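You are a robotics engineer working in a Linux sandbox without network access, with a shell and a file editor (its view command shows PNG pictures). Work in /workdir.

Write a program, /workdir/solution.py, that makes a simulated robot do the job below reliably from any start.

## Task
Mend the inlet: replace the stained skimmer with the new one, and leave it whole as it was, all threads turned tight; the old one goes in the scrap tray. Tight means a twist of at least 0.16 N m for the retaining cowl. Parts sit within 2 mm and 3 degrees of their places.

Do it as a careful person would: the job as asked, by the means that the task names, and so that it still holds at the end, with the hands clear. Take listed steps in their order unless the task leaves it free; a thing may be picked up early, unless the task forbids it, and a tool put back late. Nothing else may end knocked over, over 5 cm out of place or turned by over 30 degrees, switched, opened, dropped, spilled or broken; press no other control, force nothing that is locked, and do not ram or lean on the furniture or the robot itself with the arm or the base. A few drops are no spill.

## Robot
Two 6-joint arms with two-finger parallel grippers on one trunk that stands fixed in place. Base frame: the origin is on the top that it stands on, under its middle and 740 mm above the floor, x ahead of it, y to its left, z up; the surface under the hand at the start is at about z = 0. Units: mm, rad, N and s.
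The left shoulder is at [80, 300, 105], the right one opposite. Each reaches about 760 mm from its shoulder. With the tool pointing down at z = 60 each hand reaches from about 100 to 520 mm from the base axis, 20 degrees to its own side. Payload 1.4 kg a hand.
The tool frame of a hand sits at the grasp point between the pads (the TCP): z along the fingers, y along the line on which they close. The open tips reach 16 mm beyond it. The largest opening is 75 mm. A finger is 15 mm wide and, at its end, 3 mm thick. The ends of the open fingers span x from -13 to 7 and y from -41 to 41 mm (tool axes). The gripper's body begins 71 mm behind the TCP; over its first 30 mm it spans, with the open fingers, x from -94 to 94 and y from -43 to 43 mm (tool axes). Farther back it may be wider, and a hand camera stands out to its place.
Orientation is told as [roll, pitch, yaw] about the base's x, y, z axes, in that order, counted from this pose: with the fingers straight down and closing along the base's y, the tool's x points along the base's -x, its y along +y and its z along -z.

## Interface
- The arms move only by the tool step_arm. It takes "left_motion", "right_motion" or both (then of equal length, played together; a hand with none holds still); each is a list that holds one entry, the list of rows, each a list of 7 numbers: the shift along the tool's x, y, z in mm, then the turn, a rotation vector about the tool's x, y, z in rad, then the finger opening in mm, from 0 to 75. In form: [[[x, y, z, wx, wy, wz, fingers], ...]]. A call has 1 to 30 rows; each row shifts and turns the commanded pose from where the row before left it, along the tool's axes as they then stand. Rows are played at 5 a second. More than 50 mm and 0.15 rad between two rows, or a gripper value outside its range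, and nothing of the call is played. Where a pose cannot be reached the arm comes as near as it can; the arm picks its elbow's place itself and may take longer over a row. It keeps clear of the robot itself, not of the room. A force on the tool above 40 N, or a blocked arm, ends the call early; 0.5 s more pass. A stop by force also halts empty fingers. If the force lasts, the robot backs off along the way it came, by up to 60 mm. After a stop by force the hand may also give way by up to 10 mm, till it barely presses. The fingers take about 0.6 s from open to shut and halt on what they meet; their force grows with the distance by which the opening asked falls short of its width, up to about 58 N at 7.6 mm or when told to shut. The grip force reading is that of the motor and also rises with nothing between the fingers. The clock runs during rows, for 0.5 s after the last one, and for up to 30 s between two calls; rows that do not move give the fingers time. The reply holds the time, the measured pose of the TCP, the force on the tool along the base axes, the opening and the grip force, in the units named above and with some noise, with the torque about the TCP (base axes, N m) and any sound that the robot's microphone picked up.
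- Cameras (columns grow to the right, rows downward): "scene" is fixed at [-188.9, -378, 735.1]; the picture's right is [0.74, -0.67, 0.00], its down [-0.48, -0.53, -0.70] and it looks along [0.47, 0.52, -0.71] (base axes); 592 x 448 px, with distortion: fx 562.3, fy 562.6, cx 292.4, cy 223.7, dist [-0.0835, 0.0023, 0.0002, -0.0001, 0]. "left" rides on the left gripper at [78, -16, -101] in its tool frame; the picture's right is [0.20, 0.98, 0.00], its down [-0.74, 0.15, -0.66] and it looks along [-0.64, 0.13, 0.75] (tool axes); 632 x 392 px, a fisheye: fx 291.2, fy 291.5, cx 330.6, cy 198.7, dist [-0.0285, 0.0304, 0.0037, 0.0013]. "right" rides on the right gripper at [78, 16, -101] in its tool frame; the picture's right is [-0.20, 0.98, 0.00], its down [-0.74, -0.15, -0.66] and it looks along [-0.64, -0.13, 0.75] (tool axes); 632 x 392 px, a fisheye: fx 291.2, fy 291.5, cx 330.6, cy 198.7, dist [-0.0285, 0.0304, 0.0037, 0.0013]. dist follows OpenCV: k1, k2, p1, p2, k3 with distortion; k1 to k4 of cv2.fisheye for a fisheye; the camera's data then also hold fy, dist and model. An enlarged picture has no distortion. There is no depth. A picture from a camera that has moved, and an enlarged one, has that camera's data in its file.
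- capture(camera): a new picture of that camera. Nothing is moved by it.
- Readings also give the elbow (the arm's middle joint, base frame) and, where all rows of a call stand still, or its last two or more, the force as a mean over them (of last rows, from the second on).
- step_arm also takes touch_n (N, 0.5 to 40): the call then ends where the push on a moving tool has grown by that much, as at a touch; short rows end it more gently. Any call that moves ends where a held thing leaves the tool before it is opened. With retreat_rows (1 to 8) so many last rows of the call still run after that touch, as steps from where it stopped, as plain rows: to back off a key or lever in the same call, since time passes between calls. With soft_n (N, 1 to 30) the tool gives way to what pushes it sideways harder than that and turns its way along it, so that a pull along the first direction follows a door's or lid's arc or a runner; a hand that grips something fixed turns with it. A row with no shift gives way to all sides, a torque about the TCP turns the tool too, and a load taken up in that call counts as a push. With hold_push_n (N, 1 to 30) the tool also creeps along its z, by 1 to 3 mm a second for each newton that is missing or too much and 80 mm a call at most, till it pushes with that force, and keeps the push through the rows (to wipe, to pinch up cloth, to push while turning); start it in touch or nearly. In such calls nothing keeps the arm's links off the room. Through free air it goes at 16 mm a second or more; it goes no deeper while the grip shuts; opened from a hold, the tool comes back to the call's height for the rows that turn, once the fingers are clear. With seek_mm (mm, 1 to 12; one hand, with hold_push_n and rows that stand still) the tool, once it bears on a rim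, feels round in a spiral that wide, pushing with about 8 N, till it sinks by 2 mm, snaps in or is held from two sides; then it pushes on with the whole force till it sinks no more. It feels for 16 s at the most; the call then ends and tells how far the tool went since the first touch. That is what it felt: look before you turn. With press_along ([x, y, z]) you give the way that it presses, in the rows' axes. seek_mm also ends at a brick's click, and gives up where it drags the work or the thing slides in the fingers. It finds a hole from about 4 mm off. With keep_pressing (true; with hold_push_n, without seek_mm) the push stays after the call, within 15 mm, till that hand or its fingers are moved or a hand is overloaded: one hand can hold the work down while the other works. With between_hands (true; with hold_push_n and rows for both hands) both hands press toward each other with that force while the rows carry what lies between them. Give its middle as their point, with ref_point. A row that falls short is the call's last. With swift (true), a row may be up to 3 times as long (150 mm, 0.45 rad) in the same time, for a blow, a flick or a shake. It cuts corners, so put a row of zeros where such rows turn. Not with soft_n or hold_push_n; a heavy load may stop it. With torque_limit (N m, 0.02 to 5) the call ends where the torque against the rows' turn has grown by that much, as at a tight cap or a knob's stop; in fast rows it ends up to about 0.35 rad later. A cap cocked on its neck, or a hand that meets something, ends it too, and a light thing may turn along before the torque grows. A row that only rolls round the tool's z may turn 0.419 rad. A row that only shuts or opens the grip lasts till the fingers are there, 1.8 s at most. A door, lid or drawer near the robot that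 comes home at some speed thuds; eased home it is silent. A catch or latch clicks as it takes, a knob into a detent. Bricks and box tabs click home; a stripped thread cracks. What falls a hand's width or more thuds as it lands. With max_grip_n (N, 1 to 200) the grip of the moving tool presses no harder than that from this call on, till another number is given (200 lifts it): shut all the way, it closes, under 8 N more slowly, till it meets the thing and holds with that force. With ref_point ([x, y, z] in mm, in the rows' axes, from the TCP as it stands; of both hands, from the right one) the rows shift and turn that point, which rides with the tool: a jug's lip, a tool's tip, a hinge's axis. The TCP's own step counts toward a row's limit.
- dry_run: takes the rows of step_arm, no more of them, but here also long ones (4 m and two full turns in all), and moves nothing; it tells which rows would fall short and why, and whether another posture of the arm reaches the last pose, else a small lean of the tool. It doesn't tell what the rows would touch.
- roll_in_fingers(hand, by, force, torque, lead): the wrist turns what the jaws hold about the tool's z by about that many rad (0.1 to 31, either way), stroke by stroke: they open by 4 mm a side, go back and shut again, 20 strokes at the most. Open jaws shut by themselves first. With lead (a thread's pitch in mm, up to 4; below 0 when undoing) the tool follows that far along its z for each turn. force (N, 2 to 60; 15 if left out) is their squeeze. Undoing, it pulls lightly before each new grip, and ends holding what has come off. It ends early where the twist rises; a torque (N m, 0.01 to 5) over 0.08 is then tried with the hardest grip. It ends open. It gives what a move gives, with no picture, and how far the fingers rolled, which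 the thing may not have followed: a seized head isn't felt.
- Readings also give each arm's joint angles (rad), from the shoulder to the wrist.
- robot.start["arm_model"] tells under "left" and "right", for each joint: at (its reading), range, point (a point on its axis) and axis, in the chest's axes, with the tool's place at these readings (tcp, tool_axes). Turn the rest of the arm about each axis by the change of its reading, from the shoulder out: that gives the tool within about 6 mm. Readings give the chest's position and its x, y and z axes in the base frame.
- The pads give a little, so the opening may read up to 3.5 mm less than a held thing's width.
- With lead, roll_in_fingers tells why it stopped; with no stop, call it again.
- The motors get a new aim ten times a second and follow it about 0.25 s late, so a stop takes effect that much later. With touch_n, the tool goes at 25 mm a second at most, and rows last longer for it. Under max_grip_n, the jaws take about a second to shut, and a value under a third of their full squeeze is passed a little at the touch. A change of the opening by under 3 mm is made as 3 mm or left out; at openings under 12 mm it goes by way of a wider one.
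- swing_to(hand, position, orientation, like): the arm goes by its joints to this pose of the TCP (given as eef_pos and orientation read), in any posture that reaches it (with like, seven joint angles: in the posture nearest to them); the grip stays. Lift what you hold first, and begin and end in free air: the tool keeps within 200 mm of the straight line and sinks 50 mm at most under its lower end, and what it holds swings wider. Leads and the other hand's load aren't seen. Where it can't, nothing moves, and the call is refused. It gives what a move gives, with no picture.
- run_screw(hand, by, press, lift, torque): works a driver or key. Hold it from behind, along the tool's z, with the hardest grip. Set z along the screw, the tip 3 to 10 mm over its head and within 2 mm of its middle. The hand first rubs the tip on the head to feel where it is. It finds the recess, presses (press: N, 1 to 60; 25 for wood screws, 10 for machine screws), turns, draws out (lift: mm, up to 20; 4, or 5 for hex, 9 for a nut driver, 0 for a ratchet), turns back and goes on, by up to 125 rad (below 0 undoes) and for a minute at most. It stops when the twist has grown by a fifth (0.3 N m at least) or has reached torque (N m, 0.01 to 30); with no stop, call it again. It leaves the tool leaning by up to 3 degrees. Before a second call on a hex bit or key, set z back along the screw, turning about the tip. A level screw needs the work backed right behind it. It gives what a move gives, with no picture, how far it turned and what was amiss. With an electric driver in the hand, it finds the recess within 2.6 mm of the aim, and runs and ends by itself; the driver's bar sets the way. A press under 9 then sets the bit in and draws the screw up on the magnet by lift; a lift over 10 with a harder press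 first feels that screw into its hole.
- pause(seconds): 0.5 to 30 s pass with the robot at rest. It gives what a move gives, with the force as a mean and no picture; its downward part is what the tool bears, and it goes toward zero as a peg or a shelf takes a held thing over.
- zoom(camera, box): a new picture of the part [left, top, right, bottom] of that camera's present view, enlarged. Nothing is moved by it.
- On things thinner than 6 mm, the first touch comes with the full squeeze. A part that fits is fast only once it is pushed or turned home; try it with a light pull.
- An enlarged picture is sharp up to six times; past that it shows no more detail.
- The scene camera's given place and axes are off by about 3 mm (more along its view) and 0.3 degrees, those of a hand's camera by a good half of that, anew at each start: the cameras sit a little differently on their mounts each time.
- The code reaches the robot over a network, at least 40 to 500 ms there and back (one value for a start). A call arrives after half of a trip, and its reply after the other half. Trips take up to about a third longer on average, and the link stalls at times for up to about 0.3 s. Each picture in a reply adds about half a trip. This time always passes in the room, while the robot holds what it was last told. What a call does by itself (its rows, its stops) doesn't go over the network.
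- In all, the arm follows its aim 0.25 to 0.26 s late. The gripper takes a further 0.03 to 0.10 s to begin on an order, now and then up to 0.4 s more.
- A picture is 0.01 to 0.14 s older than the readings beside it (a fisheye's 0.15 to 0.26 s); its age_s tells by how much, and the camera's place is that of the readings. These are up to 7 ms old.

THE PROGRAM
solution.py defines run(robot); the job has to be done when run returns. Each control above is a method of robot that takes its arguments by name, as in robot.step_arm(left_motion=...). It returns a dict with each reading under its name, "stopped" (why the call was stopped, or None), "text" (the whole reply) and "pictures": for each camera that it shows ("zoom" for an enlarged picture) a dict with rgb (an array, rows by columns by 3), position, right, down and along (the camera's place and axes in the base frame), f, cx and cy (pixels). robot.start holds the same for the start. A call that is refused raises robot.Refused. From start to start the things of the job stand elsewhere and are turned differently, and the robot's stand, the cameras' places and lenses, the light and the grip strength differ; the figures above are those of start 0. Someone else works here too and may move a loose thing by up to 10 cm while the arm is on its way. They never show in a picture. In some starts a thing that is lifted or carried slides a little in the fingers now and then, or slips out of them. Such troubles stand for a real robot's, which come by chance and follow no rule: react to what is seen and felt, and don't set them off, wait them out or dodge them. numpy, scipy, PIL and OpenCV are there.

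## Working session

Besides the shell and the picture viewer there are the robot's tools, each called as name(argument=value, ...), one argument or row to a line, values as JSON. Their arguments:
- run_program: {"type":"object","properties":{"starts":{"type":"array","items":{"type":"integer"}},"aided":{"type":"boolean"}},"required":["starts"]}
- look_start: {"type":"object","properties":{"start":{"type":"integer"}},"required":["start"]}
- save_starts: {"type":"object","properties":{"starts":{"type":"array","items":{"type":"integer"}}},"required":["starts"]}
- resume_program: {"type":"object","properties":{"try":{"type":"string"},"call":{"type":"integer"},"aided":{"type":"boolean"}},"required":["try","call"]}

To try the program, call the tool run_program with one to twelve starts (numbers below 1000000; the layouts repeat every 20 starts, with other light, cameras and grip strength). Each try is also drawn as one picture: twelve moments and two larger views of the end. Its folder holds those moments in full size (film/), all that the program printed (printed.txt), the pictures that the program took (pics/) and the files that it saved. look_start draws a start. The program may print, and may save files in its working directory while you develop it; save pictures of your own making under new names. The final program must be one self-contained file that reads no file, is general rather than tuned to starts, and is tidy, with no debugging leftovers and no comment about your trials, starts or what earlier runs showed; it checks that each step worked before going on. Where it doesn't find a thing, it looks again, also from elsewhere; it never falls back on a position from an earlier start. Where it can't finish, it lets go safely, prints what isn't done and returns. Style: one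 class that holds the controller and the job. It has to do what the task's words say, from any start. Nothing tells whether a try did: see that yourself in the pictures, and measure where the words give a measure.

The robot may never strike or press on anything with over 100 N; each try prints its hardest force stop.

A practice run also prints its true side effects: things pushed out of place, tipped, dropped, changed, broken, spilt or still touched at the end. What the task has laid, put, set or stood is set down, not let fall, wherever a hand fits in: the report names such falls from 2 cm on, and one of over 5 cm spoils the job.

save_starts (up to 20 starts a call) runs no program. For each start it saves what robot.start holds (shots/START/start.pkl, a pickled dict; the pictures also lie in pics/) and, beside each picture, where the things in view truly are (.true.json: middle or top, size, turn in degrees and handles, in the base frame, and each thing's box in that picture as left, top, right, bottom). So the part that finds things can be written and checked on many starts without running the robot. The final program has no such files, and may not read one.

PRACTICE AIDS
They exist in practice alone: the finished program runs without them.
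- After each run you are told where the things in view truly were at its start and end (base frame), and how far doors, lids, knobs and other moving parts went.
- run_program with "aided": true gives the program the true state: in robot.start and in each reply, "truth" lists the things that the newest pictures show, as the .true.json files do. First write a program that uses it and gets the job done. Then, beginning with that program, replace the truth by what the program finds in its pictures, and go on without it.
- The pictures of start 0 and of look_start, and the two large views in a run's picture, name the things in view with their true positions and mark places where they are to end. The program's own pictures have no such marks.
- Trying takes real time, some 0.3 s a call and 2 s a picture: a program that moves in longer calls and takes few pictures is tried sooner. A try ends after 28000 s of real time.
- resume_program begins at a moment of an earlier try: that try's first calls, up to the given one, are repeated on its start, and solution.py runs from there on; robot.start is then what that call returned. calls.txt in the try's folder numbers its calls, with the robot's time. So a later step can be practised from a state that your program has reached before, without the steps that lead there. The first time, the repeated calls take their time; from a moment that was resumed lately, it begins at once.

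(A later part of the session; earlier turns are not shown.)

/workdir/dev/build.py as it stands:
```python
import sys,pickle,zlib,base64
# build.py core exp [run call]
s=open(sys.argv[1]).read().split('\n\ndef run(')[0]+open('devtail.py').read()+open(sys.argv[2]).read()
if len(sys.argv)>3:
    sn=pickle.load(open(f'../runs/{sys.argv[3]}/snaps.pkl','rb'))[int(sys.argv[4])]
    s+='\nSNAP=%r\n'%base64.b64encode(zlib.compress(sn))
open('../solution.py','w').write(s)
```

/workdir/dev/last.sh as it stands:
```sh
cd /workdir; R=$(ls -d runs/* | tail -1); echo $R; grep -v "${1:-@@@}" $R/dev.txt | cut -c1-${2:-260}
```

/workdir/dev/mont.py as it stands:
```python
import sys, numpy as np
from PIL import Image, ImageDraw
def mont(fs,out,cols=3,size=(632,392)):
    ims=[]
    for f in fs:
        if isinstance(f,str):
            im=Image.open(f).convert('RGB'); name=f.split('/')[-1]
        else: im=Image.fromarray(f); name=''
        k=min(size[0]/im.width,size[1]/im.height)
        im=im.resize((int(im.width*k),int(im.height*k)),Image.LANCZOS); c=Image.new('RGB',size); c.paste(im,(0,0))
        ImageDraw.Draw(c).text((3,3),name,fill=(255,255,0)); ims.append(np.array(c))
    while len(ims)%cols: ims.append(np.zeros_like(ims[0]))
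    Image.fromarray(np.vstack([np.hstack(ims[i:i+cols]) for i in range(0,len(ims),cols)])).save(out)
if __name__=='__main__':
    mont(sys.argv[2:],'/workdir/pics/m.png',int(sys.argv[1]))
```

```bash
        """Goes up, over what is in the way and down to a pose. A held part is kept low."""
        laden = any(holder == hand for holder, _ in self.held.values())
        margin, pace, floor = (7.0, 10.0, 0.0) if laden else (10.0, 20.0, 90.0)
        for _ in range(3):
            start = self.tool(hand)
            poses = [start] + self.between(hand, start, goal, pace)
            heights = np.array([max(floor, self.safe_height(hand, pose, margin)) for pose in poses])
            heights[[0, -1]] = np.maximum(heights[[0, -1]], [start[2, 3], goal[2, 3]])
            heights = np.minimum(np.maximum.accumulate(heights), np.maximum.accumulate(heights[::-1])[::-1])
            order = np.arange(len(poses))
            heights = (heights - 0.8 * pace * np.abs(order - order[:, None])).max(1)
            poses = [moved(pose, UP * (height - pose[2, 3])) for pose, height in zip(poses, heights)]
            if heights[0] > start[2, 3] + 2:
                self.move(hand, poses[0], 0.6 * pace, 2.0)
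            if self.play(hand, self.rows_through(hand, poses[1:]) + self.still(hand, 1)):
                break
        else:
            raise RuntimeError(f"the {hand} hand does not get to {np.round(goal[:3, 3])}")
        if within or heights[-1] > goal[2, 3] + 1:
            self.move(hand, goal, 0.6 * pace, within)

    def grip(self, hand, opening, force=200.0):
        self.opening[hand] = float(opening)
        self.play(hand, self.still(hand, 6 if opening == 0 else 4), max_grip_n=float(force))

    def rest(self, hand):
        self.travel(hand, upright([self.poses[BLOCK][0, 3] - 30, 300 * SIDE[hand], 130], 0.0))

    # ---- seeing

    def view(self, hand, points=None):
        """A picture of a hand's camera, enlarged round the points if any are given. The fingers are masked."""
        camera = self.camera(hand, self.errors[hand])
        eye = self.tool(hand) @ camera
        if points is None:
            picture = self.call("capture", camera=hand)["pictures"][hand]
        else:
            pixels = project(self.lens[hand], carry(inverse(eye), points))
            size = np.array(self.lens[hand]["rgb"].shape[1::-1])
            low = np.clip(pixels.min(0), 0, size - 60)
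            high = np.clip(pixels.max(0), low + 60, size)
            picture = self.call("zoom", camera=hand, box=[float(edge) for edge in (*low, *high)])["pictures"]["zoom"]
        view = as_view(picture, eye)
        finger = np.vstack([FINGER_TIP + share * (FINGER_ROOT - FINGER_TIP) for share in np.linspace(-0.02, 1, 8)])
        for side in (1, -1):
            pixels = project(view, carry(inverse(camera), (finger + [0, self.state[hand + "_width"] / 2, 0]) * [1, side, 1]))
            cv2.fillConvexPoly(view["free"], cv2.convexHull(np.clip(pixels, -3000, 3000).astype(np.int32)), 0)
        return view

    def model(self, view, name):
        """A function that gives the edges of a thing that show in a view if it has a certain pose."""
        carried = [(self.where(part)[:3, 3], part) for part in self.held if part != name and part not in self.built]

        def edges(pose):
            eye = carry(inverse(pose), view["eye"][:3, 3])
            curve = edges_of(name, eye)
            hiding = [(carry(inverse(pose), foot), part) for foot, part in carried]
            if name == BLOCK:
                hiding += [(UP * height, part) for part, height in self.built.items()]
            for foot, part in hiding:
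                for radius, top in PARTS[part]["tiers"]:
                    curve = curve[~behind_cylinder(eye, curve[:, :3], foot, radius + 2, top + 2)]
            return curve if len(curve) else edges_of(name, eye)
        return edges

    def fit(self, view, name, guess, reach, spread, swing=0.0, axis=UP):
        """A thing's pose in a view and its covariance, or None if it is not near the guess."""
        pose, share, covariance = spot(view, self.model(view, name), guess, reach, 1.0 if name in PARTS else 2.5, spread, swing, axis)
        return (pose, covariance) if share > (0.45 if name in PARTS else 0.6) else (None, None)

    def scan(self, view, name, centre, reach):
        """Likely poses of a thing anywhere within reach of a place, the best first."""
        grain, period = {BLOCK: (3.5, np.pi / 2), SPARES: (6.0, np.pi), SCRAP: (6.0, np.pi)}.get(name, (1.6, 0.01))
        tile = 15 * grain
        places = grid(steps(reach, tile), steps(reach, tile), [0]) + [*centre[:2], 0]
        poses = [frame(place + UP * (self.ground(place) if name in PARTS else 0), UP * yaw)
                 for place in places for yaw in np.arange(0, period, grain / 28)]
        shifts = grid(steps(7 * grain, grain), steps(7 * grain, grain), [0])
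        found = []
        for score, pose in sweep(view, self.model(view, name), poses, shifts, grain):
            taken = found + ([self.poses[BLOCK]] if name in (SPARES, SCRAP) else [])
            if score > 0.2 and all(np.linalg.norm(pose[:2, 3] - other[:2, 3]) > 15 * grain for other in taken):
                found.append(pose)
        return found[:3]

    @staticmethod
    def surroundings(name, pose, reach):
        """Points round a thing that a picture of it should take in."""
        radius, top = (PARTS[name]["tiers"][0][0], PARTS[name]["tiers"][-1][1]) if name in PARTS else \
            (68, BLOCK_TOP) if name == BLOCK else (82, TRAY_RIM)
        return carry(pose, np.vstack([ring(radius + reach, height, 12)[:, :3] for height in (0, top)]))

    def observe(self, hand, name, guess=None, reach=8.0):
        """Looks closely at where a thing should stand, and notes its pose if it is there."""
        name = BLOCK if name in self.built else name
        guess = self.where(name) if guess is None else guess
        view = self.view(hand, self.surroundings(name, guess, reach))
        if name in PARTS:
            pose, _ = self.fit(view, name, guess, reach, [2, 2, 2, 0.01, 0.01, 1e-4])
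        else:
            pose, _ = self.fit(view, name, guess, reach, [3, 3, 3, 0.002, 0.002, 0.05], swing=0.15)
        if pose is None or abs(pose[2, 3] - guess[2, 3]) > 9:
            return False
        self.poses[name] = frame(pose[:3, 3], UP * heading(pose))
        return True

    def search_here(self, hand, name, centre, reach):
        return any(self.observe(hand, name, guess, 6.0 if name in PARTS else 12.0)
                   for guess in self.scan(self.view(hand), name, centre, reach))

    def find(self, hand, name, near=None, reach=130.0):
        """Makes sure of where a thing is: first where it was, then round there, then from other places."""
        name = BLOCK if name in self.built else name
        if name in self.poses and self.observe(hand, name, reach=12.0):
            return
        centre = (self.where(name) if near is None else near)[:3, 3]
        if self.tool(hand)[2, 3] > 85 and self.search_here(hand, name, centre, reach):
            return
        for x, y in ((-30, 0), (-50, 70), (-50, -70), (-110, 0), (20, 50), (20, -50)):
            place = np.array([np.clip(centre[0] + x, 165, self.poses[BLOCK][0, 3] + 20), centre[1] + y, 135])
            yaw, merit = self.choose_yaw(hand, [place], 75.0, wish=0.0)
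            if merit > -15:
                self.opening[hand] = 0.0 if any(holder == hand for holder, _ in self.held.values()) else 75.0
                self.travel(hand, upright(place, yaw))
                if self.search_here(hand, name, centre, reach):
                    return
        raise RuntimeError(f"the {name} is not to be seen standing anywhere")

    def check_grip(self, name):
        """Measures how a part sits in the fingers now."""
        hand, guess = self.held[name][0], self.where(name)
        view = self.view(hand, self.surroundings(name, guess, 8.0))
        for reach, swing in ((4.0, 0.06), (14.0, 0.45)):
            pose, _ = self.fit(view, name, guess, reach, [2, 2, 2, 0.01, 0.05, 1e-4], swing, axis=(0, 1, 0))
            if pose is not None:
                self.held[name] = (hand, inverse(self.tool(hand)) @ pose)
                return pose
        raise RuntimeError(f"the {name} does not sit in the fingers as it should")

    def on_block(self, hand, name, guess):
        """A part's pose relative to the block, or None if it is not near the guess."""
        self.find(hand, BLOCK)
        guess = self.poses[BLOCK] @ guess
        view = self.view(hand, self.surroundings(name, guess, 8.0))
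        for reach, swing in ((5.0, 0.0), (10.0, 0.2)):
            pose, _ = self.fit(view, name, guess, reach, [2, 2, 2, 0.06, 0.06, 1e-4], swing, inverse(guess)[:3, :3] @ view["eye"][:3, 0])
            if pose is not None:
                return inverse(self.poses[BLOCK]) @ pose
        return None

    # ---- finding the inlet and learning the arms' errors

    def find_camera_mount(self, hand):
        """Corrects the camera's place on its hand by the outline of the fingers."""
        half = FINGER_OUTLINE + [0, self.state[hand + "_width"] / 2, 0]
        pieces = ((0, 1, 12, 0.1), (1, 2, 3, 0.2), (3, 4, 5, 0.2), (4, 5, 14, 0.1))
        finger = np.vstack([line(half[a], half[b], count, margin, (LIGHT, -1, 1)) for a, b, count, margin in pieces])
        curve = np.vstack([finger, finger * [1, -1, 1, 1, -1, 1, 1, -1, 1]])
        view = as_view(self.lens[hand], self.mount[hand])
        view["layers"][LIGHT] = view["rgb"][..., 1] / 100.0
        shifts = grid(steps(5, 0.5), steps(5, 0.5), [0]) @ self.mount[hand][:3, :3].T
        pose = sweep(view, lambda _: curve, [np.eye(4)], shifts, 0.8)[0][1]
        pose, share, _ = fit_edges(view, curve, pose, np.array([3.0] * 3 + [1e-5] * 3), (5, 3, 3))
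        if share > 0.6:
            self.mount[hand] = inverse(pose) @ self.mount[hand]

    def find_inlet(self):
        """Finds the block with its cowl in the scene picture."""
        for _ in range(3):
            picture = self.call("capture", camera="scene")["pictures"]["scene"]
            view = as_view(picture, camera_pose(picture))
            block, cowl = self.model(view, BLOCK), self.model(view, COWL)
            seat = frame(UP * self.built[COWL])

            def inlet(pose):
                return np.vstack([block(pose)[::2], cowl(pose @ seat)[::2] + np.r_[seat[:3, 3], np.zeros(6)]])

            poses = [frame([x, y, 0], UP * yaw) for x, y in grid(np.arange(150, 440, 45.0), steps(225, 45.0)) for yaw in steps(0.7, 0.175)]
            score, pose = sweep(view, inlet, poses, grid(steps(21, 3.0), steps(21, 3.0), [0]), 3.0)[0]
            if score > 0.3:
                self.poses[BLOCK] = pose
                return
        raise RuntimeError("the inlet is not to be seen")

    def sight(self, hand, reach):
        """The block's pose before the camera and its covariance, however wrong the arm's readings are."""
        guess = self.poses[BLOCK]
        view = self.view(hand, self.surroundings(BLOCK, guess, reach))
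        pose, covariance = self.fit(view, BLOCK, guess, reach, [10.0] * 3 + [0.06] * 3, swing=0.15)
        return None if pose is None else (self.angles(hand), inverse(view["eye"]) @ pose, covariance)

    def learn(self, hand, sightings):
        """Fits the arm's errors and the block's place to sightings. Gives the worst miss in standard deviations."""
        noise = np.diag([0.6] * 3 + [0.0025] * 3) ** 2
        weights = [np.linalg.cholesky(np.linalg.inv(noise + 4 * covariance)).T for _, _, covariance in sightings]
        start = self.poses[BLOCK]

        def block(v):
            return frame([*(start[:2, 3] + 100 * v[-3:-1]), 0], UP * (heading(start) + v[-1]))

        def misses(v):
            errors = v[:-3] * ARM_SPREAD
            return np.concatenate([weight @ gap(np.eye(4), inverse(self.true_pose(hand, angles, errors) @ self.camera(hand, errors) @ seen) @ block(v))
                                   for weight, (angles, seen, _) in zip(weights, sightings)] + [v])

        fit = least_squares(misses, np.r_[self.errors[hand] / ARM_SPREAD, 0, 0, 0], max_nfev=8)
        self.errors[hand], self.poses[BLOCK] = fit.x[:-3] * ARM_SPREAD, block(fit.x)
        return np.abs(fit.fun[:6 * len(sightings)]).max()

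    def calibrate(self, hand, stations, also=()):
        """Views the block from stations (offsets from it and yaws), and looks for other things on the way."""
        self.opening[hand] = 75.0
        self.rest(hand)
        for _ in range(3):
            sightings, worst = [], 0.0
            for x, y, z, yaw in stations:
                place = self.poses[BLOCK][:3, 3] * [1, 1, 0] + [x, y * SIDE[hand], z]
                place[0] = max(place[0], 165.0)
                self.travel(hand, upright(place, self.choose_yaw(hand, [place], 75.0, wish=yaw * SIDE[hand])[0] if yaw is None else yaw * SIDE[hand]))
                sighting = self.sight(hand, 12.0 if sightings else 35.0)
                if sighting is None:
                    for guess in self.scan(self.view(hand), BLOCK, self.poses[BLOCK][:3, 3], 150.0):
                        before, self.poses[BLOCK] = self.poses[BLOCK], guess
                        sighting = self.sight(hand, 12.0)
                        if sighting:
                            sightings = []
                            break
                        self.poses[BLOCK] = before
                if sighting:
                    sightings.append(sighting)
                    worst = self.learn(hand, sightings)
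                for name in also if len(sightings) > 1 else ():
                    if name not in self.poses or not self.observe(hand, name) and False:
                        self.search_here(hand, name, self.poses[BLOCK][:3, 3], 230.0)
            if len(sightings) >= len(stations) - 1 and worst < 5:
                return
        raise RuntimeError(f"the {hand} hand gets no steady view of the block")

    # ---- taking and placing

    def opening_for(self, name):
        return 2.0 * PARTS[name]["tiers"][0][0] + 16

    def straddle(self, hand, name, yaw=None):
        """Brings the open fingers down on either side of a part, looking at it all the way."""
        part = PARTS[name]
        for _ in range(5):
            if name == NEW:
                self.find(hand, SPARES)
                self.find(hand, NEW, None if NEW in self.poses else self.poses[SPARES])
            foot = self.where(name)[:3, 3]
            low, high = UP * part["grasp"], UP * (part["tiers"][-1][1] + TIPS + 12)
            self.opening[hand] = self.opening_for(name)
            turn = self.choose_yaw(hand, [foot + low, foot + low + 25 * UP], self.opening[hand], name)[0] if yaw is None else yaw
            self.travel(hand, upright(foot + high, turn))
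            self.find(hand, name)
            for height, within in ((high, None), (low + 8 * UP, 1.5), (low, 0.7)):
                if np.linalg.norm(self.where(name)[:2, 3] - foot[:2]) > 10:
                    break
                if within:
                    self.move(hand, upright(self.where(name)[:3, 3] + height, turn), 8.0, within)
                    if not self.observe(hand, name, reach=5.0):
                        break
            else:
                goal = upright(self.where(name)[:3, 3] + low, turn)
                if np.linalg.norm(gap(self.tool(hand), goal)[:3]) > 1.0:
                    self.move(hand, goal, 4.0, 0.7)
                return
        raise RuntimeError(f"the fingers do not get round the {name}")

    def clasp(self, hand, name, force=30.0):
        self.grip(hand, 0, force)
        if not -5 < self.state[hand + "_width"] - 2 * PARTS[name]["tiers"][0][0] < 2.5:
            self.grip(hand, self.opening_for(name))
            raise RuntimeError(f"the fingers did not shut on the {name}")
        tool = self.tool(hand)
        self.held[name] = (hand, inverse(tool) @ frame(self.where(name)[:3, 3], UP * heading(tool)))

    def release(self, name):
        hand = self.held[name][0]
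        self.poses[name] = frame(self.where(name)[:3, 3])
        del self.held[name]
        self.grip(hand, self.opening_for(name))
        if name in self.built:
            del self.poses[name]

    def holding(self, name, foot, yaw):
        """The tool's pose that puts a held part upright with its foot at a place."""
        return frame(foot, UP * yaw) @ inverse(self.held[name][1])

    def raise_off(self, name):
        """Lifts a held part straight off what it stands on."""
        hand, foot = self.held[name][0], self.where(name)[:3, 3]
        yaw = self.yaw(hand, self.tool(hand))
        self.built.pop(name, None)
        self.poses.pop(name, None)
        self.move(hand, self.holding(name, foot + 7 * UP, yaw), 1.5, 1.5)
        self.check_grip(name)
        rise = self.safe_height(hand, self.holding(name, foot, yaw), 7.0) - self.holding(name, foot, yaw)[2, 3]
        for height in np.linspace(7, rise, int(np.ceil((rise - 9) / 25)) + 1)[1:]:
            self.move(hand, self.holding(name, foot + height * UP, yaw), 4.0, 1.5)

    def pick(self, hand, name):
        self.straddle(hand, name)
        self.clasp(hand, name)
        self.raise_off(name)

    def touch_down(self, name, foot, yaw, press):
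        hand = self.held[name][0]
        self.play(hand, self.rows_to(hand, self.holding(name, foot - 2 * UP, yaw), 0.8), touch_n=5.0)
        self.play(hand, self.still(hand, 6), hold_push_n=press)

    def set_down(self, name, foot):
        """Stands a held part on the table or in a tray."""
        hand = self.held[name][0]
        yaw = self.choose_yaw(hand, [foot + UP * PARTS[name]["grasp"]], self.opening_for(name), name)[0]
        self.travel(hand, self.holding(name, foot + 12 * UP, yaw))
        self.check_grip(name)
        self.move(hand, self.holding(name, foot + 5 * UP, yaw), 3.0, 1.5)
        for _ in range(3):
            self.touch_down(name, foot, yaw, 5.0)
            if self.where(name)[2, 3] < foot[2] + 4:
                break
        self.release(name)
        standing = self.observe(hand, name)
        self.withdraw(hand, name)
        if not standing:
            self.find(hand, name)

    def withdraw(self, hand, name):
        tool, foot = self.tool(hand), self.where(name)[:3, 3]
        self.move(hand, upright([*tool[:2, 3], foot[2] + PARTS[name]["tiers"][0][1] + TIPS + 8], self.yaw(hand, tool)), 8.0)

    def free_place(self, hand, name):
        """A place on the near side of the block where a part and the open hand have room."""
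        block, radius = self.poses[BLOCK][:3, 3], PARTS[name]["tiers"][0][0]
        first = 125.0 if name == COWL else 100.0
        toward = np.arctan2(-block[1], -block[0])
        rated = []
        for distance, angle in grid(first + np.arange(0, 61, 15.0), toward + steps(1.2, 0.15)):
            foot = np.array([block[0] + distance * np.cos(angle), block[1] + distance * np.sin(angle), 0.0])
            room = self.clearance(ring(radius, 0, 12, foot[:2])[:, :3] - 100 * UP, name)
            wish = -0.5 if name == COWL else 0.2
            rated.append((min(room, 45.0) - 0.2 * distance - 12 * abs(angle - toward - wish), tuple(foot)))
        for _, foot in sorted(rated, reverse=True)[:12]:
            if self.choose_yaw(hand, [foot + UP * PARTS[name]["grasp"]], self.opening_for(name), name)[1] > 9:
                return np.array(foot)
        raise RuntimeError(f"there is no free place for the {name}")

    def put_aside(self, hand, name):
        if name not in self.held:
            self.pick(hand, name)
        self.set_down(name, self.free_place(hand, name))

    def seat(self, name, height, yaw=None):
        """Lowers a held part over what is built and presses it onto its seat, which is at this height."""
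        hand = self.held[name][0]
        top = max([BOSS_TIERS[-1][1]] + [level + PARTS[part]["tiers"][-1][1] for part, level in self.built.items()])
        if yaw is None:
            axis = self.poses[BLOCK][:3, 3]
            yaw = self.choose_yaw(hand, [axis + UP * (level + PARTS[name]["grasp"]) for level in (height, top + 7)], self.opening_for(name), name)[0]
        for _ in range(4):
            axis = self.poses[BLOCK][:3, 3]
            self.travel(hand, self.holding(name, axis + UP * (top + 7), yaw))
            self.find(hand, BLOCK)
            if np.linalg.norm(self.poses[BLOCK][:2, 3] - axis[:2]) < 15:
                break
        levels = [level for level in (top + 4, top - 13, top - 35) if level > height + 10] + [height + 7, height + 5]
        for level in levels:
            self.check_grip(name)
            goal = self.holding(name, self.poses[BLOCK][:3, 3] + UP * level, yaw)
            self.move(hand, goal, 3.0, 0.6 if level < height + 6 else 1.0)
            self.observe(hand, BLOCK, reach=5.0)
        foot = self.poses[BLOCK][:3, 3] + UP * height
        self.check_grip(name)
        self.touch_down(name, foot, yaw, 8.0)
        for attempt in range(3):
            self.observe(hand, BLOCK, reach=5.0)
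            foot = self.poses[BLOCK][:3, 3] + UP * height
            if self.check_grip(name)[2, 3] < foot[2] + 1.8:
                return
            self.play(hand, self.still(hand, 8), hold_push_n=10.0, **({"seek_mm": 4.0} if attempt else {}))
        raise RuntimeError(f"the {name} does not go down onto its seat")

    def fit_part(self, hand, name):
        if name not in self.held:
            self.pick(hand, name)
        seat = frame(UP * PARTS[name]["seat"])
        self.seat(name, seat[2, 3])
        self.release(name)
        pose = self.on_block(hand, name, seat)
        seated = pose is not None and np.linalg.norm(pose[:3, 3] - seat[:3, 3]) < 2.2 and tilt(pose) < 0.04
        if seated:
            del self.poses[name]
            self.built[name] = seat[2, 3]
        self.withdraw(hand, name)
        if not seated:
            raise RuntimeError(f"the {name} does not sit in its place")

    def scrap_skimmer(self, hand):
        if OLD not in self.held:
            self.pick(hand, OLD)
        for _ in range(4):
            middle = self.poses[SCRAP][:3, 3] * [1, 1, 0]
            yaw = self.choose_yaw(hand, [middle + UP * (TRAY_FLOOR + PARTS[OLD]["grasp"])], self.opening_for(OLD), OLD, wish=0.0)[0]
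            self.travel(hand, self.holding(OLD, middle + 40 * UP, yaw))
            self.find(hand, SCRAP)
            if np.linalg.norm(self.poses[SCRAP][:2, 3] - middle[:2]) < 20:
                break
        self.set_down(OLD, self.poses[SCRAP][:3, 3] + UP * TRAY_FLOOR)
        self.find(hand, SCRAP)
        if (np.abs((inverse(self.poses[SCRAP]) @ self.poses[OLD])[:2, 3]) > [45, 35]).any():
            raise RuntimeError(f"the {OLD} is not in the {SCRAP}")

    # ---- the cowl's thread

    def stroke_ends(self, hand):
        bearing = self.bearing(hand, self.poses[BLOCK][:3, 3])
        return bearing - 1.72, bearing + 1.72

    def turn_cowl(self, angle, pace, **options):
        """Turns the held cowl about the inlet's axis, following the thread. Gives the angle that the hand turned."""
        hand, foot = self.held[COWL][0], self.where(COWL)[:3, 3]
        start = self.yaw(hand, self.where(COWL))
        turns = np.linspace(0, angle, int(abs(angle) / pace) + 2)[1:]
        poses = [self.holding(COWL, foot + UP * THREAD_PITCH * turn / (2 * np.pi), start + turn) for turn in turns]
        self.play(hand, self.rows_through(hand, poses) + self.still(hand, 1), **options)
        return self.yaw(hand, self.where(COWL)) - start

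    def regrip_cowl(self, hand, yaw, force=30.0):
        if COWL in self.held:
            self.release(COWL)
        self.move(hand, upright(self.where(COWL)[:3, 3] + UP * PARTS[COWL]["grasp"], yaw), 10.0, 1.0)
        self.find(hand, BLOCK)
        self.move(hand, upright(self.where(COWL)[:3, 3] + UP * PARTS[COWL]["grasp"], yaw), 10.0, 0.8)
        self.clasp(hand, COWL, force)

    def cowl_rise(self, hand):
        """Measures how far the cowl stands above its seat."""
        pose = self.on_block(hand, COWL, frame(UP * self.built[COWL]))
        if pose is None:
            raise RuntimeError(f"the {COWL} is not to be seen on the block")
        self.built[COWL] = pose[2, 3]
        return pose[2, 3] - PARTS[COWL]["seat"]

    def unscrew_cowl(self, hand):
        self.straddle(hand, COWL, self.stroke_ends(hand)[0])
        turned = 0.0
        for number in range(12):
            start, end = self.stroke_ends(hand)
            if number:
                self.regrip_cowl(hand, start)
            else:
                self.clasp(hand, COWL, 200.0)
            turned += self.turn_cowl(end - start, 0.13)
            if turned > 2 * np.pi * THREAD_LENGTH / THREAD_PITCH + 0.5:
                tool = self.tool(hand)
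                self.move(hand, moved(tool, 4 * UP), 0.8, 1.2)
                if self.cowl_rise(hand) > THREAD_LENGTH + 1.5:
                    del self.built[COWL]
                    self.check_grip(COWL)
                    self.raise_off(COWL)
                    return
                self.move(hand, tool, 0.8, 1.0)
            self.cowl_rise(hand)
        raise RuntimeError(f"the {COWL} does not come off")

    def screw_cowl(self, hand):
        if COWL in self.built:
            self.straddle(hand, COWL, self.stroke_ends(hand)[1])
            self.clasp(hand, COWL)
        else:
            if COWL not in self.held:
                self.pick(hand, COWL)
            self.seat(COWL, PARTS[COWL]["seat"] + THREAD_LENGTH, self.stroke_ends(hand)[1])
            self.built[COWL] = self.where(COWL)[2, 3] - self.poses[BLOCK][2, 3]
        rise = self.cowl_rise(hand)
        for number in range(14):
            end, start = self.stroke_ends(hand)
            if number:
                self.regrip_cowl(hand, start)
            turned = self.turn_cowl(end - start, 0.13 if rise > 1.6 else 0.06, torque_limit=0.25)
            rise = self.cowl_rise(hand)
            if rise < 0.9 and (turned > end - start + 0.1 or rise < 0.2) and self.tighten_cowl(hand):
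                self.release(COWL)
                self.withdraw(hand, COWL)
                return
        raise RuntimeError(f"the {COWL} does not get tight")

    def tighten_cowl(self, hand):
        """Turns on in small steps till the twist carries the heavy block along, which takes far more than is asked."""
        self.regrip_cowl(hand, self.stroke_ends(hand)[1] - 0.6, 200.0)
        self.observe(hand, BLOCK, reach=5.0)
        before = heading(self.poses[BLOCK])
        for _ in range(20):
            self.turn_cowl(-0.045, 0.03)
            self.observe(hand, BLOCK, reach=5.0)
            if wrap(before - heading(self.poses[BLOCK])) > 0.06:
                return True
        return False

    # ---- the job

    def insist(self, step, *arguments):
        for attempts_left in (3, 2, 1, 0):
            try:
                return step(*arguments)
            except RuntimeError as trouble:
                if not attempts_left:
                    raise
                print(f"{trouble}; trying again")

    def get_ready(self):
        for hand in SIDE:
            self.find_camera_mount(hand)
        self.find_inlet()
        self.rest("right")
        stations = [(-30, 140, 125, -1.35), (-115, 30, 100, -0.25), (-100, -50, 110, 0.4), (0, 0, 135, 0.75), (0, 0, 130, -2.3)]
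        self.calibrate("left", stations, (SPARES, SCRAP))
        for name in (SPARES, SCRAP):
            if name not in self.poses:
                self.find("left", name, self.poses[BLOCK], 230.0)

    def hand_over_to_right(self):
        self.rest("left")
        self.calibrate("right", [(-30, 140, 110, -1.35), (-60, 80, 100, -0.7), (-10, 30, 100, 0.3), (0, 0, 95, -0.3)])

    def hand_over_to_left(self):
        self.rest("right")
        self.travel("left", upright(self.poses[SPARES][:3, 3] * [1, 1, 0] + [-20, 0, 110], 0.0))

    def let_go(self):
        for name, (hand, _) in list(self.held.items()):
            try:
                if name not in self.built:
                    self.set_down(name, self.free_place(hand, name))
                else:
                    self.release(name)
            except (RuntimeError, self.robot.Refused) as trouble:
                print(trouble)
        for hand in SIDE if BLOCK in self.poses else ():
            try:
                self.rest(hand)
            except (RuntimeError, self.robot.Refused) as trouble:
                print(trouble)

    def mend(self):
        plan = [("find the inlet and the trays", self.get_ready),
                ("unscrew the cowl", self.unscrew_cowl, "left"),
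                ("put the cowl aside", self.put_aside, "left", COWL),
                ("put the rings and cones aside", self.put_aside, "left", UPPER),
                ("bring the right hand to the inlet", self.hand_over_to_right),
                ("put the stained skimmer in the scrap tray", self.scrap_skimmer, "right"),
                ("bring the left hand to the spares", self.hand_over_to_left),
                ("fit the new skimmer", self.fit_part, "left", NEW),
                ("fit the rings and cones", self.fit_part, "left", UPPER),
                ("screw the cowl on tight", self.screw_cowl, "left")]
        try:
            while plan:
                self.insist(*plan[0][1:])
                plan.pop(0)
        except (RuntimeError, self.robot.Refused) as trouble:
            print(f"Stopped because {trouble}. Not done: {'; '.join(step[0] for step in plan)}.")
        self.let_go()
        if not plan:
            print("The inlet is mended.")


def run(robot):
    InletJob(robot).mend()
E
cat > devtail.py <<'E'

import pickle,time,traceback
T0=time.time()
np.set_printoptions(precision=2,suppress=True,linewidth=200)
_spot=spot; _sweep=sweep; LAST={}
def spot(*a,**k):
    r=_spot(*a,**k); LAST['spot']=r; return r
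def sweep(*a,**k):
    r=_sweep(*a,**k); LAST['sweep']=r; return r
class Dev(InletJob):
    def __init__(s,robot):
        s.log=[]; s.out=open('dev.txt','w'); s.snaps={}; s.depth=0
        if 'SNAP' in globals():
            import base64,zlib
            s.__dict__.update(pickle.loads(zlib.decompress(base64.b64decode(SNAP)))); s.robot=robot
            for p in s.lens.values(): p['rgb']=np.zeros(p['rgb'],np.uint8)
            s.base=s.__dict__.get('total',0)
        else:
            s.base=0
            super().__init__(robot)
    def snap(s):
        d={k:v for k,v in s.__dict__.items() if k not in('robot','log','out','snaps','base','depth')}
        d['state']={k:v for k,v in s.state.items() if k!='pictures'}
        d['lens']={c:{**p,'rgb':p['rgb'].shape} for c,p in s.lens.items()}
        d['total']=s.n()
        s.snaps[d['total']]=pickle.dumps(d)
    def n(s): return s.base+len(s.log)
    def say(s,*a): print('#%d t%.0f'%(s.n(),s.state['clock']),*a,file=s.out,flush=True)
    def call(s,name,**k):
        s.snap(); r=super().call(name,**k)
        s.log.append((name,k,{**r,'pictures':{c:{**p,'rgb':cv2.imencode('.jpg',p['rgb'],[cv2.IMWRITE_JPEG_QUALITY,95,cv2.IMWRITE_JPEG_SAMPLING_FACTOR,cv2.IMWRITE_JPEG_SAMPLING_FACTOR_444])[1]} for c,p in r.get('pictures',{}).items()}}))
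        if name not in('capture','zoom'):
            h='left' if 'left_motion' in k else 'right'
            extra=[l[:110] for l in r['text'].split('\n') if not l.startswith(('left_','right_','chest','clock','left joints','right joints')) and 'by as much as was asked' not in l]
            s.show(h,'  . %d rows %s'%(len(k[h+'_motion'][0]),{a:b for a,b in k.items() if 'motion' not in a} or ''))
            if extra: s.say('  NOTE',extra)
        return r
    def show(s,h,tag=''):
        T=s.tool(h); L=s.state; e=np.degrees(Rotation.from_matrix(T[:3,:3]@DOWN).as_euler('xyz'))
        s.say(tag,h[0],T[:3,3].round(1),e.round(1),'F',L[h+'_force'],L[h+'_torque'][2],'w',L[h+'_width'],L[h+'_grip_force'],'q%.2f'%L[h+'_joint angles'][4])
    def fit(s,view,name,guess,*a,**k):
        r=super().fit(view,name,guess,*a,**k); pose,share,cov=LAST['spot']
        t=[t for t in s.state.get('truth',[]) if t['name']=={UPPER:'white spacer ring'}.get(name,name) and 'centre' in t]
        s.say('  fit',name[:9],'ok' if r[0] is not None else 'FAIL','%.2f'%share,pose[:3,3].round(1),'d',(pose[:3,3]-guess[:3,3]).round(1),'tilt %.1f yaw %.1f'%(np.degrees(tilt(pose)),np.degrees(heading(pose))),
              *(['true',t[0]['centre'][:2],t[0]['foot_top_z'][0],t[0]['tilt'],t[0]['yaw']] if t else []))
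        im=view['rgb'].copy()
        for u in outline(view,pose,s.model(view,name)(pose))[0]:
            if np.abs(u).max()<3000: cv2.circle(im,(int(round(u[0])),int(round(u[1]))),1,(0,255,0) if r[0] is not None else (255,0,0),-1)
        cv2.imwrite('s%04d.jpg'%s.n(),im[...,::-1],[cv2.IMWRITE_JPEG_QUALITY,80])
        return r
    def scan(s,view,name,*a):
        r=super().scan(view,name,*a); s.say('  scan',name,'%.2f'%LAST['sweep'][0][0],[p[:3,3].round().tolist() for p in r]); return r
    def learn(s,h,x):
        r=super().learn(h,x); s.say('  learn %.1f'%r,np.degrees(s.errors[h][:9]).round(1),s.poses[BLOCK][:2,3]); return r
    def save(s):
        s.snap(); pickle.dump((s.robot.start,s.log),open('log.pkl','wb')); pickle.dump(s.snaps,open('snaps.pkl','wb')); s.say('real %.0f cpu %.0f'%(time.time()-T0,time.process_time()))
def _wrap(n):
    def f(s,*a,**k):
        s.say('>',n,*[x if isinstance(x,str) else np.round(x,2) for x in a if isinstance(x,(str,float)) or getattr(x,'shape',0)==(3,)])
        try: r=getattr(InletJob,n)(s,*a,**k)
        except Exception as e: s.say('!!',n,repr(e)); raise
        if r is not None and not isinstance(r,np.ndarray) or n=='free_place': s.say('<',n,r)
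        return r
    setattr(Dev,n,f)
for _n in WRAP if 'WRAP' in globals() else 'find_inlet calibrate straddle raise_off set_down free_place seat fit_part scrap_skimmer put_aside cowl_rise unscrew_cowl screw_cowl tighten_cowl turn_cowl let_go hand_over_to_left hand_over_to_right lose'.split(): _wrap(_n)
def run(robot):
    d=Dev(robot)
    try: exp(d)
    finally: d.save()
E
echo "def exp(d): d.mend()" > full.py
cat > off.py <<'E'
import pickle,sys,numpy as np,cv2,importlib
np.set_printoptions(precision=2,suppress=True,linewidth=200)
def restore(mod,run,n,snaps=None):
    snaps=snaps or pickle.load(open(f'/workdir/runs/{run}/snaps.pkl','rb'))
    j=mod.InletJob.__new__(mod.InletJob); j.__dict__.update(pickle.loads(snaps[n]))
    for p in j.lens.values(): p['rgb']=np.zeros(p['rgb'],np.uint8)
    return j
def pictures(mod,run):
    st,log=pickle.load(open(f'/workdir/runs/{run}/log.pkl','rb')); snaps=pickle.load(open(f'/workdir/runs/{run}/snaps.pkl','rb')); base=min(snaps)
    for i,(name,k,r) in enumerate(log):
        if name in('zoom','capture'):
            p=list(r['pictures'].values())[0]
            if p['rgb'].ndim<3: p={**p,'rgb':cv2.imdecode(p['rgb'],1)}
            yield base+i+1,name,k['camera'],p,restore(mod,run,base+i,snaps)
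def dots(mod,p,pose,curve,inl=None,im=None):
    im=p['rgb'].copy() if im is None else im
    inl=np.ones(len(curve),bool) if inl is None else inl
    for u,i in zip(mod.project(p,mod.carry(pose,curve[:,:3])),inl):
        if np.abs(u).max()<5000: cv2.circle(im,(int(round(u[0]*8)),int(round(u[1]*8))),8,(0,255,0) if i else (255,0,0),-1,cv2.LINE_AA,3)
    return im
E
cat > t2.py <<'E'
import pickle,json,time,sys,numpy as np,core2 as m,core1 as m1
from core2 import *
np.set_printoptions(precision=2,suppress=True,linewidth=200)
class R:
    def __init__(s,n): s.start=pickle.load(open(f'/workdir/shots/{n}/start.pkl','rb'))
    def capture(s,camera): return {'pictures':{camera:s.start['pictures'][camera]}}
_s=m.sweep; L={}
def sw(*a):
    r=_s(*a); L['r']=r; return r
m.sweep=sw
for n in range(40):
    r=R(n); j=InletJob(r); o=m1.InletJob(r); out=[]
    for h in SIDE:
        a=j.mount[h].copy(); j.find_camera_mount(h); out.append((j.mount[h][:3,3]-a[:3,3]-o.find_fingers(h,o.lens[h])[1]).round(1))
    t=time.time()
    try: j.find_inlet()
    except RuntimeError: pass
    T=[t for t in json.load(open(f'/workdir/shots/{n}/pics/000_scene.true.json'))['things'] if t['name']=='inlet block'][0]
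    sc,p=L['r'][0]; other=[s for s,q in L['r'] if np.linalg.norm(q[:2,3]-p[:2,3])>40][0]
    print(n,*out,'%.2f %.2f'%(sc,other),p[:2,3]-T['centre'][:2],'%.0f %.1fs'%(np.degrees(heading(p)),time.time()-t))
E
python3 t2.py
```

```text
0 [0. 0. 0.] [-0. -0.  0.] 0.99 0.38 [-2.  1.] -0 2.5s
1 [-0.  0.  0.] [-0. -0.  0.] 0.91 0.31 [-5. -2.] -0 2.4s
2 [0. 0. 0.] [-0. -0.  0.] 0.97 0.38 [-2. -2.] -0 3.3s
3 [-0.  0.  0.] [0. 0. 0.] 0.92 0.35 [ 7. -2.] -0 2.8s
4 [0.  0.  0.1] [0. 0. 0.] 0.93 0.30 [4. 1.] -0 3.3s
5 [-0.  0.  0.] [0. 0. 0.] 0.90 0.30 [-3.  1.] -0 4.1s
6 [0. 0. 0.] [ 0.  0. -0.] 0.95 0.26 [1. 6.] -0 3.7s
7 [0. 0. 0.] [-0. -0.  0.] 0.92 0.35 [ 1. -2.] -0 3.9s
8 [ 0. -0. -0.] [-0. -0.  0.] 0.94 0.36 [-2. -5.] -0 3.8s
9 [0. 0. 0.] [0. 0. 0.] 0.95 0.34 [ 4. -2.] -0 3.3s
10 [-0.  0.  0.] [ 0.  -0.   0.1] 0.93 0.28 [-5. -2.] -0 3.0s
11 [-0.  0. -0.] [-0. -0.  0.] 0.99 0.36 [7. 7.] -0 2.9s
12 [-0.   0.   0.1] [ 0. -0.  0.] 0.97 0.33 [-2. -7.] -0 2.9s
13 [-0. -0. -0.] [-0. -0.  0.] 0.76 0.33 [ 3. -7.] -0 2.8s
14 [-0.  0.  0.] [-0. -0.  0.] 0.99 0.36 [-5. -5.] -0 2.9s
15 [-0.  0.  0.] [ 0.  -0.   0.1] 0.75 0.40 [ 10. -17.] -0 2.8s
16 [-0.   0.   0.1] [0. 0. 0.] 0.92 0.29 [ 1. -2.] -0 2.9s
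17 [-0.  0.  0.] [-0. -0.  0.] 0.97 0.32 [1. 0.] -0 3.0s
18 [ 0. -0. -0.] [ 0.  0. -0.] 0.82 0.33 [-2. -2.] -0 2.8s
19 [-0.  0.  0.] [ 0.  0. -0.] 0.93 0.33 [ 1. -5.] -0 2.9s
20 [0. 0. 0.] [-0. -0.  0.] 0.99 0.35 [4. 7.] -0 3.1s
21 [ 0.  0. -0.] [-0. -0.  0.] 0.89 0.31 [-8.  4.] -0 3.5s
22 [ 0. -0. -0.] [-0. -0.  0.] 0.93 0.36 [10.  4.] -0 3.6s
23 [0. 0. 0.] [ 0. -0.  0.] 0.93 0.36 [-2. -5.] -0 3.5s
24 [ 0. -0. -0.] [ 0. -0.  0.] 0.80 0.39 [-5. -2.] -0 3.5s
25 [0. 0. 0.] [-0.  0.  0.] 0.90 0.31 [ 0. -5.] -0 3.6s
26 [0. 0. 0.] [ 0. -0.  0.] 0.96 0.26 [4. 6.] -0 3.6s
27 [0. 0. 0.] [-0.  -0.   0.1] 0.97 0.34 [4. 4.] -0 3.6s
28 [ 0. -0. -0.] [0. 0. 0.] 0.98 0.38 [1. 1.] -0 3.6s
29 [0. 0. 0.] [0. 0. 0.] 0.90 0.36 [-2.  7.] -0 3.6s
30 [0. 0. 0.] [ 0.  0. -0.] 0.93 0.30 [4. 4.] -0 3.7s
31 [-0.  0.  0.] [-0. -0.  0.] 0.99 0.37 [1. 4.] -0 3.6s
32 [-0.  -0.   0.1] [0. 0. 0.] 0.93 0.31 [ 4. -4.] -0 3.6s
33 [-0.  0.  0.] [ 0. -0.  0.] 0.96 0.37 [ 0. -1.] -0 3.7s
34 [-0.  0.  0.] [ 0. -0.  0.] 0.99 0.35 [7. 7.] -0 3.6s
35 [-0.  0.  0.] [-0.  0.  0.] 0.93 0.33 [-2.  4.] -0 3.7s
36 [ 0. -0. -0.] [ 0. -0.  0.] 0.70 0.37 [16. -2.] -0 3.5s
37 [0. 0. 0.] [-0. -0.  0.] 0.56 0.39 [ 1. -3.] -0 3.5s
38 [0. 0. 0.] [0. 0. 0.] 0.84 0.34 [10.  4.] -0 3.5s
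39 [0. 0. 0.] [-0.  0.  0.] 0.92 0.32 [ 4. -2.] -0 3.7s
```

```bash
cd /workdir/dev; sed -i 's/if score > 0.3:/if score > 0.45:/; s/if name not in self.poses or not self.observe(hand, name) and False:/if name not in self.poses:/' core2.py; python3 build.py core2.py full.py
```

```text
(no output)
```

run_program(
  starts=[0],
  aided=true,
)

```text
start 0: the program ran to its end; ended at 94 s after 58 calls; force stops 0; side effects: none; picture: runs/015_start0/film.png
truly, at the start (base frame, mm): new skimmer middle [265.0, 184.0, 15.0], turned -12.0 degrees; gas cone middle [290.0, -10.0, 95.0], turned -90.0 degrees; retaining cowl middle [290.0, -10.0, 64.0], turned -90.0 degrees; scrap tray top [274.0, -166.0, 4.0], turned -98.0 degrees; yellow duster middle [408.0, 396.0, 17.0], its own corners [[301.0, 466.0, 1.0], [304.0, 364.0, 1.0], [497.0, 387.0, 1.0], [448.0, 505.0, 1.0]], 33% lying open; scrap tray middle [274.0, -166.0, 8.0], turned -98.0 degrees; spares tray middle [260.0, 166.0, 8.0], turned -81.0 degrees; ion inlet leaflet middle [533.0, -14.0, 133.0], turned -107.0 degrees; inlet block middle [290.0, -10.0, 24.0], turned -90.0 degrees
truly, at the end (base frame, mm): new skimmer middle [265.0, 184.0, 15.0], turned -12.0 degrees; gas cone middle [290.0, -10.0, 95.0], turned -90.0 degrees; retaining cowl middle [290.0, -10.0, 64.0], turned -90.0 degrees; scrap tray top [274.0, -166.0, 4.0], turned -98.0 degrees; spares tray middle [260.0, 166.0, 8.0], turned -81.0 degrees; scrap tray middle [274.0, -166.0, 8.0], turned -98.0 degrees; yellow duster middle [408.0, 396.0, 17.0], its own corners [[301.0, 466.0, 1.0], [304.0, 364.0, 1.0], [497.0, 387.0, 1.0], [448.0, 505.0, 1.0]], 33% lying open; inlet block middle [290.0, -10.0, 24.0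], turned -90.0 degrees; ion inlet leaflet middle [533.0, -14.0, 133.0], turned -107.0 degrees
the left hand cannot reach [287.  -6.  59.]; trying again
the left hand cannot reach [287.  -6.  59.]; trying again
the left hand cannot reach [286.  -7.  58.]; trying again
Stopped because the left hand cannot reach [286.  -7.  58.]. Not done: unscrew the cowl; put the cowl aside; put the rings and cones aside; bring the right hand to the inlet; put the stained skimmer in the scrap tray; bring the left hand to the spares; fit the new skimmer; fit the rings and cones; screw the cowl on tight.
```

```bash
cd /workdir/dev; bash last.sh "  \. " 170 | head -150
```

```text
runs/015_start0
#0 t0 > find_inlet
#2 t5 > calibrate left
#5 t11   fit inlet blo ok 1.00 [285.7 -17.4   3.2] d [-2.3 -8.4  3.2] tilt 1.3 yaw -1.0 true [290.0, -10.0] 0.0 0 -90.0
#5 t11   learn 0.0 [-0.   0.1  0.1  0.2  1.2  0.   0.   0.   0. ] [288.19 -11.25]
#7 t14   fit inlet blo ok 0.99 [288.2 -14.9   1.2] d [ 0.  -3.7  1.2] tilt 0.8 yaw -1.0 true [290.0, -10.0] 0.0 0 -90.0
#7 t14   learn 0.5 [ 0.  -0.6  0.2  0.5  1.2  1.   0.1  0.   0. ] [288.66  -9.84]
#8 t14   scan spares tray 0.87 [[523.0, -58.0, 0.0], [403.0, 38.0, 0.0], [169.0, -262.0, 0.0]]
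#9 t14   fit spares tr ok 0.61 [505.8 -44.5  -0.1] d [-16.9  13.3  -0.1] tilt 0.2 yaw 72.5 true [260.0, 166.0] 0.0 0 -81.0
#10 t14   scan scrap tray 0.52 [[265.0, -172.0, 0.0], [517.0, -70.0, 0.0], [493.0, 50.0, 0.0]]
#11 t14   fit scrap tra ok 0.78 [ 267.7 -174.8   -5.5] d [ 3.  -3.  -5.5] tilt 0.0 yaw 82.4 true [274.0, -166.0] 0.0 0 -98.0
#13 t20   fit inlet blo ok 1.00 [287.7  -9.5  -0.2] d [-1.   0.4 -0.2] tilt 0.3 yaw -0.0 true [290.0, -10.0] 0.0 0 -90.0
#13 t20   learn 0.8 [-0.  -0.6  0.3  0.4  1.3  0.9  0.1  0.1  0. ] [288.42  -9.66]
#15 t23   fit inlet blo ok 0.96 [288.8  -7.1  -1.3] d [ 0.3  2.5 -1.3] tilt 0.4 yaw 0.2 true [290.0, -10.0] 0.0 0 -90.0
#15 t23   learn 1.3 [ 0.  -1.6  0.6  0.3  1.2  1.6  0.1  0.2 -0. ] [286.56  -6.  ]
#17 t29   fit inlet blo ok 1.00 [286.1  -7.5   0.6] d [-0.5 -1.5  0.6] tilt 0.1 yaw 0.6 true [290.0, -10.0] 0.0 0 -90.0
#17 t29   learn 1.4 [-0.  -1.8  0.6  0.3  1.3  1.6  0.1  0.2  0.1] [286.48  -6.47]
#17 t29 > unscrew_cowl left
#17 t29 > straddle left retaining cowl -2.65
#19 t32   fit inlet blo ok 0.99 [287.1  -6.5   0.7] d [ 0.6 -0.   0.7] tilt 0.0 yaw 0.6 true [290.0, -10.0] 0.0 0 -90.0
#22 t35   fit inlet blo ok 0.96 [287.   -6.3   0.7] d [-0.2  0.2  0. ] tilt 0.0 yaw 0.7 true [290.0, -10.0] 0.0 0 -90.0
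#24 t37   fit inlet blo ok 0.97 [286.8  -6.1   0.5] d [-0.2  0.2 -0.3] tilt 0.0 yaw 0.7 true [290.0, -10.0] 0.0 0 -90.0
#25 t39 > turn_cowl 3.44 0.13
#25 t39 !! turn_cowl RuntimeError('the left hand cannot reach [287.  -6.  59.]')
#25 t39 !! unscrew_cowl RuntimeError('the left hand cannot reach [287.  -6.  59.]')
#25 t39 > unscrew_cowl left
#25 t39 > straddle left retaining cowl -2.65
#29 t46   fit inlet blo ok 0.99 [286.3  -7.    0.6] d [-0.5 -0.9  0.2] tilt 0.0 yaw 0.5 true [290.0, -10.0] 0.0 0 -90.0
#31 t49   fit inlet blo ok 0.96 [286.6  -6.4   0.6] d [0.2 0.5 0. ] tilt 0.0 yaw 0.7 true [290.0, -10.0] 0.0 0 -90.0
#35 t53   fit inlet blo ok 0.96 [286.6  -6.2   0.7] d [0.  0.3 0. ] tilt 0.0 yaw 0.7 true [290.0, -10.0] 0.0 0 -90.0
#36 t55 > turn_cowl 3.44 0.13
#36 t55 !! turn_cowl RuntimeError('the left hand cannot reach [287.  -6.  59.]')
#36 t55 !! unscrew_cowl RuntimeError('the left hand cannot reach [287.  -6.  59.]')
#36 t55 > unscrew_cowl left
#36 t55 > straddle left retaining cowl -2.65
#40 t63   fit inlet blo ok 0.98 [286.8  -6.8   0.4] d [ 0.2 -0.6 -0.3] tilt 0.0 yaw 0.5 true [290.0, -10.0] 0.0 0 -90.0
#42 t65   fit inlet blo ok 0.95 [286.2  -6.7   0.4] d [-0.6  0.1 -0. ] tilt 0.0 yaw 0.6 true [290.0, -10.0] 0.0 0 -90.0
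#44 t67   fit inlet blo ok 0.96 [286.3  -6.6   0.5] d [0.  0.1 0.2] tilt 0.0 yaw 0.6 true [290.0, -10.0] 0.0 0 -90.0
#45 t70 > turn_cowl 3.44 0.13
#45 t70 !! turn_cowl RuntimeError('the left hand cannot reach [286.  -7.  58.]')
#45 t70 !! unscrew_cowl RuntimeError('the left hand cannot reach [286.  -7.  58.]')
#45 t70 > unscrew_cowl left
#45 t70 > straddle left retaining cowl -2.65
#49 t77   fit inlet blo ok 0.99 [286.3  -6.9   0.5] d [ 0.  -0.3 -0. ] tilt 0.0 yaw 0.5 true [290.0, -10.0] 0.0 0 -90.0
#51 t80   fit inlet blo ok 0.97 [285.9  -6.6   0.3] d [-0.4  0.3 -0.3] tilt 0.0 yaw 0.5 true [290.0, -10.0] 0.0 0 -90.0
#53 t81   fit inlet blo ok 0.95 [286.2  -6.6   0.5] d [0.3 0.1 0.2] tilt 0.0 yaw 0.6 true [290.0, -10.0] 0.0 0 -90.0
#54 t84 > turn_cowl 3.44 0.13
#54 t84 !! turn_cowl RuntimeError('the left hand cannot reach [286.  -7.  58.]')
#54 t84 !! unscrew_cowl RuntimeError('the left hand cannot reach [286.  -7.  58.]')
#54 t84 > let_go
#58 t94 real 111 cpu 14
```

```bash
cd /workdir/dev; R=../runs/015_start0; python3 mont.py 3 $R/pics/*left.png $R/s0009.jpg $R/s0011.jpg $R/s0005.jpg
```

```text
(no output)
```

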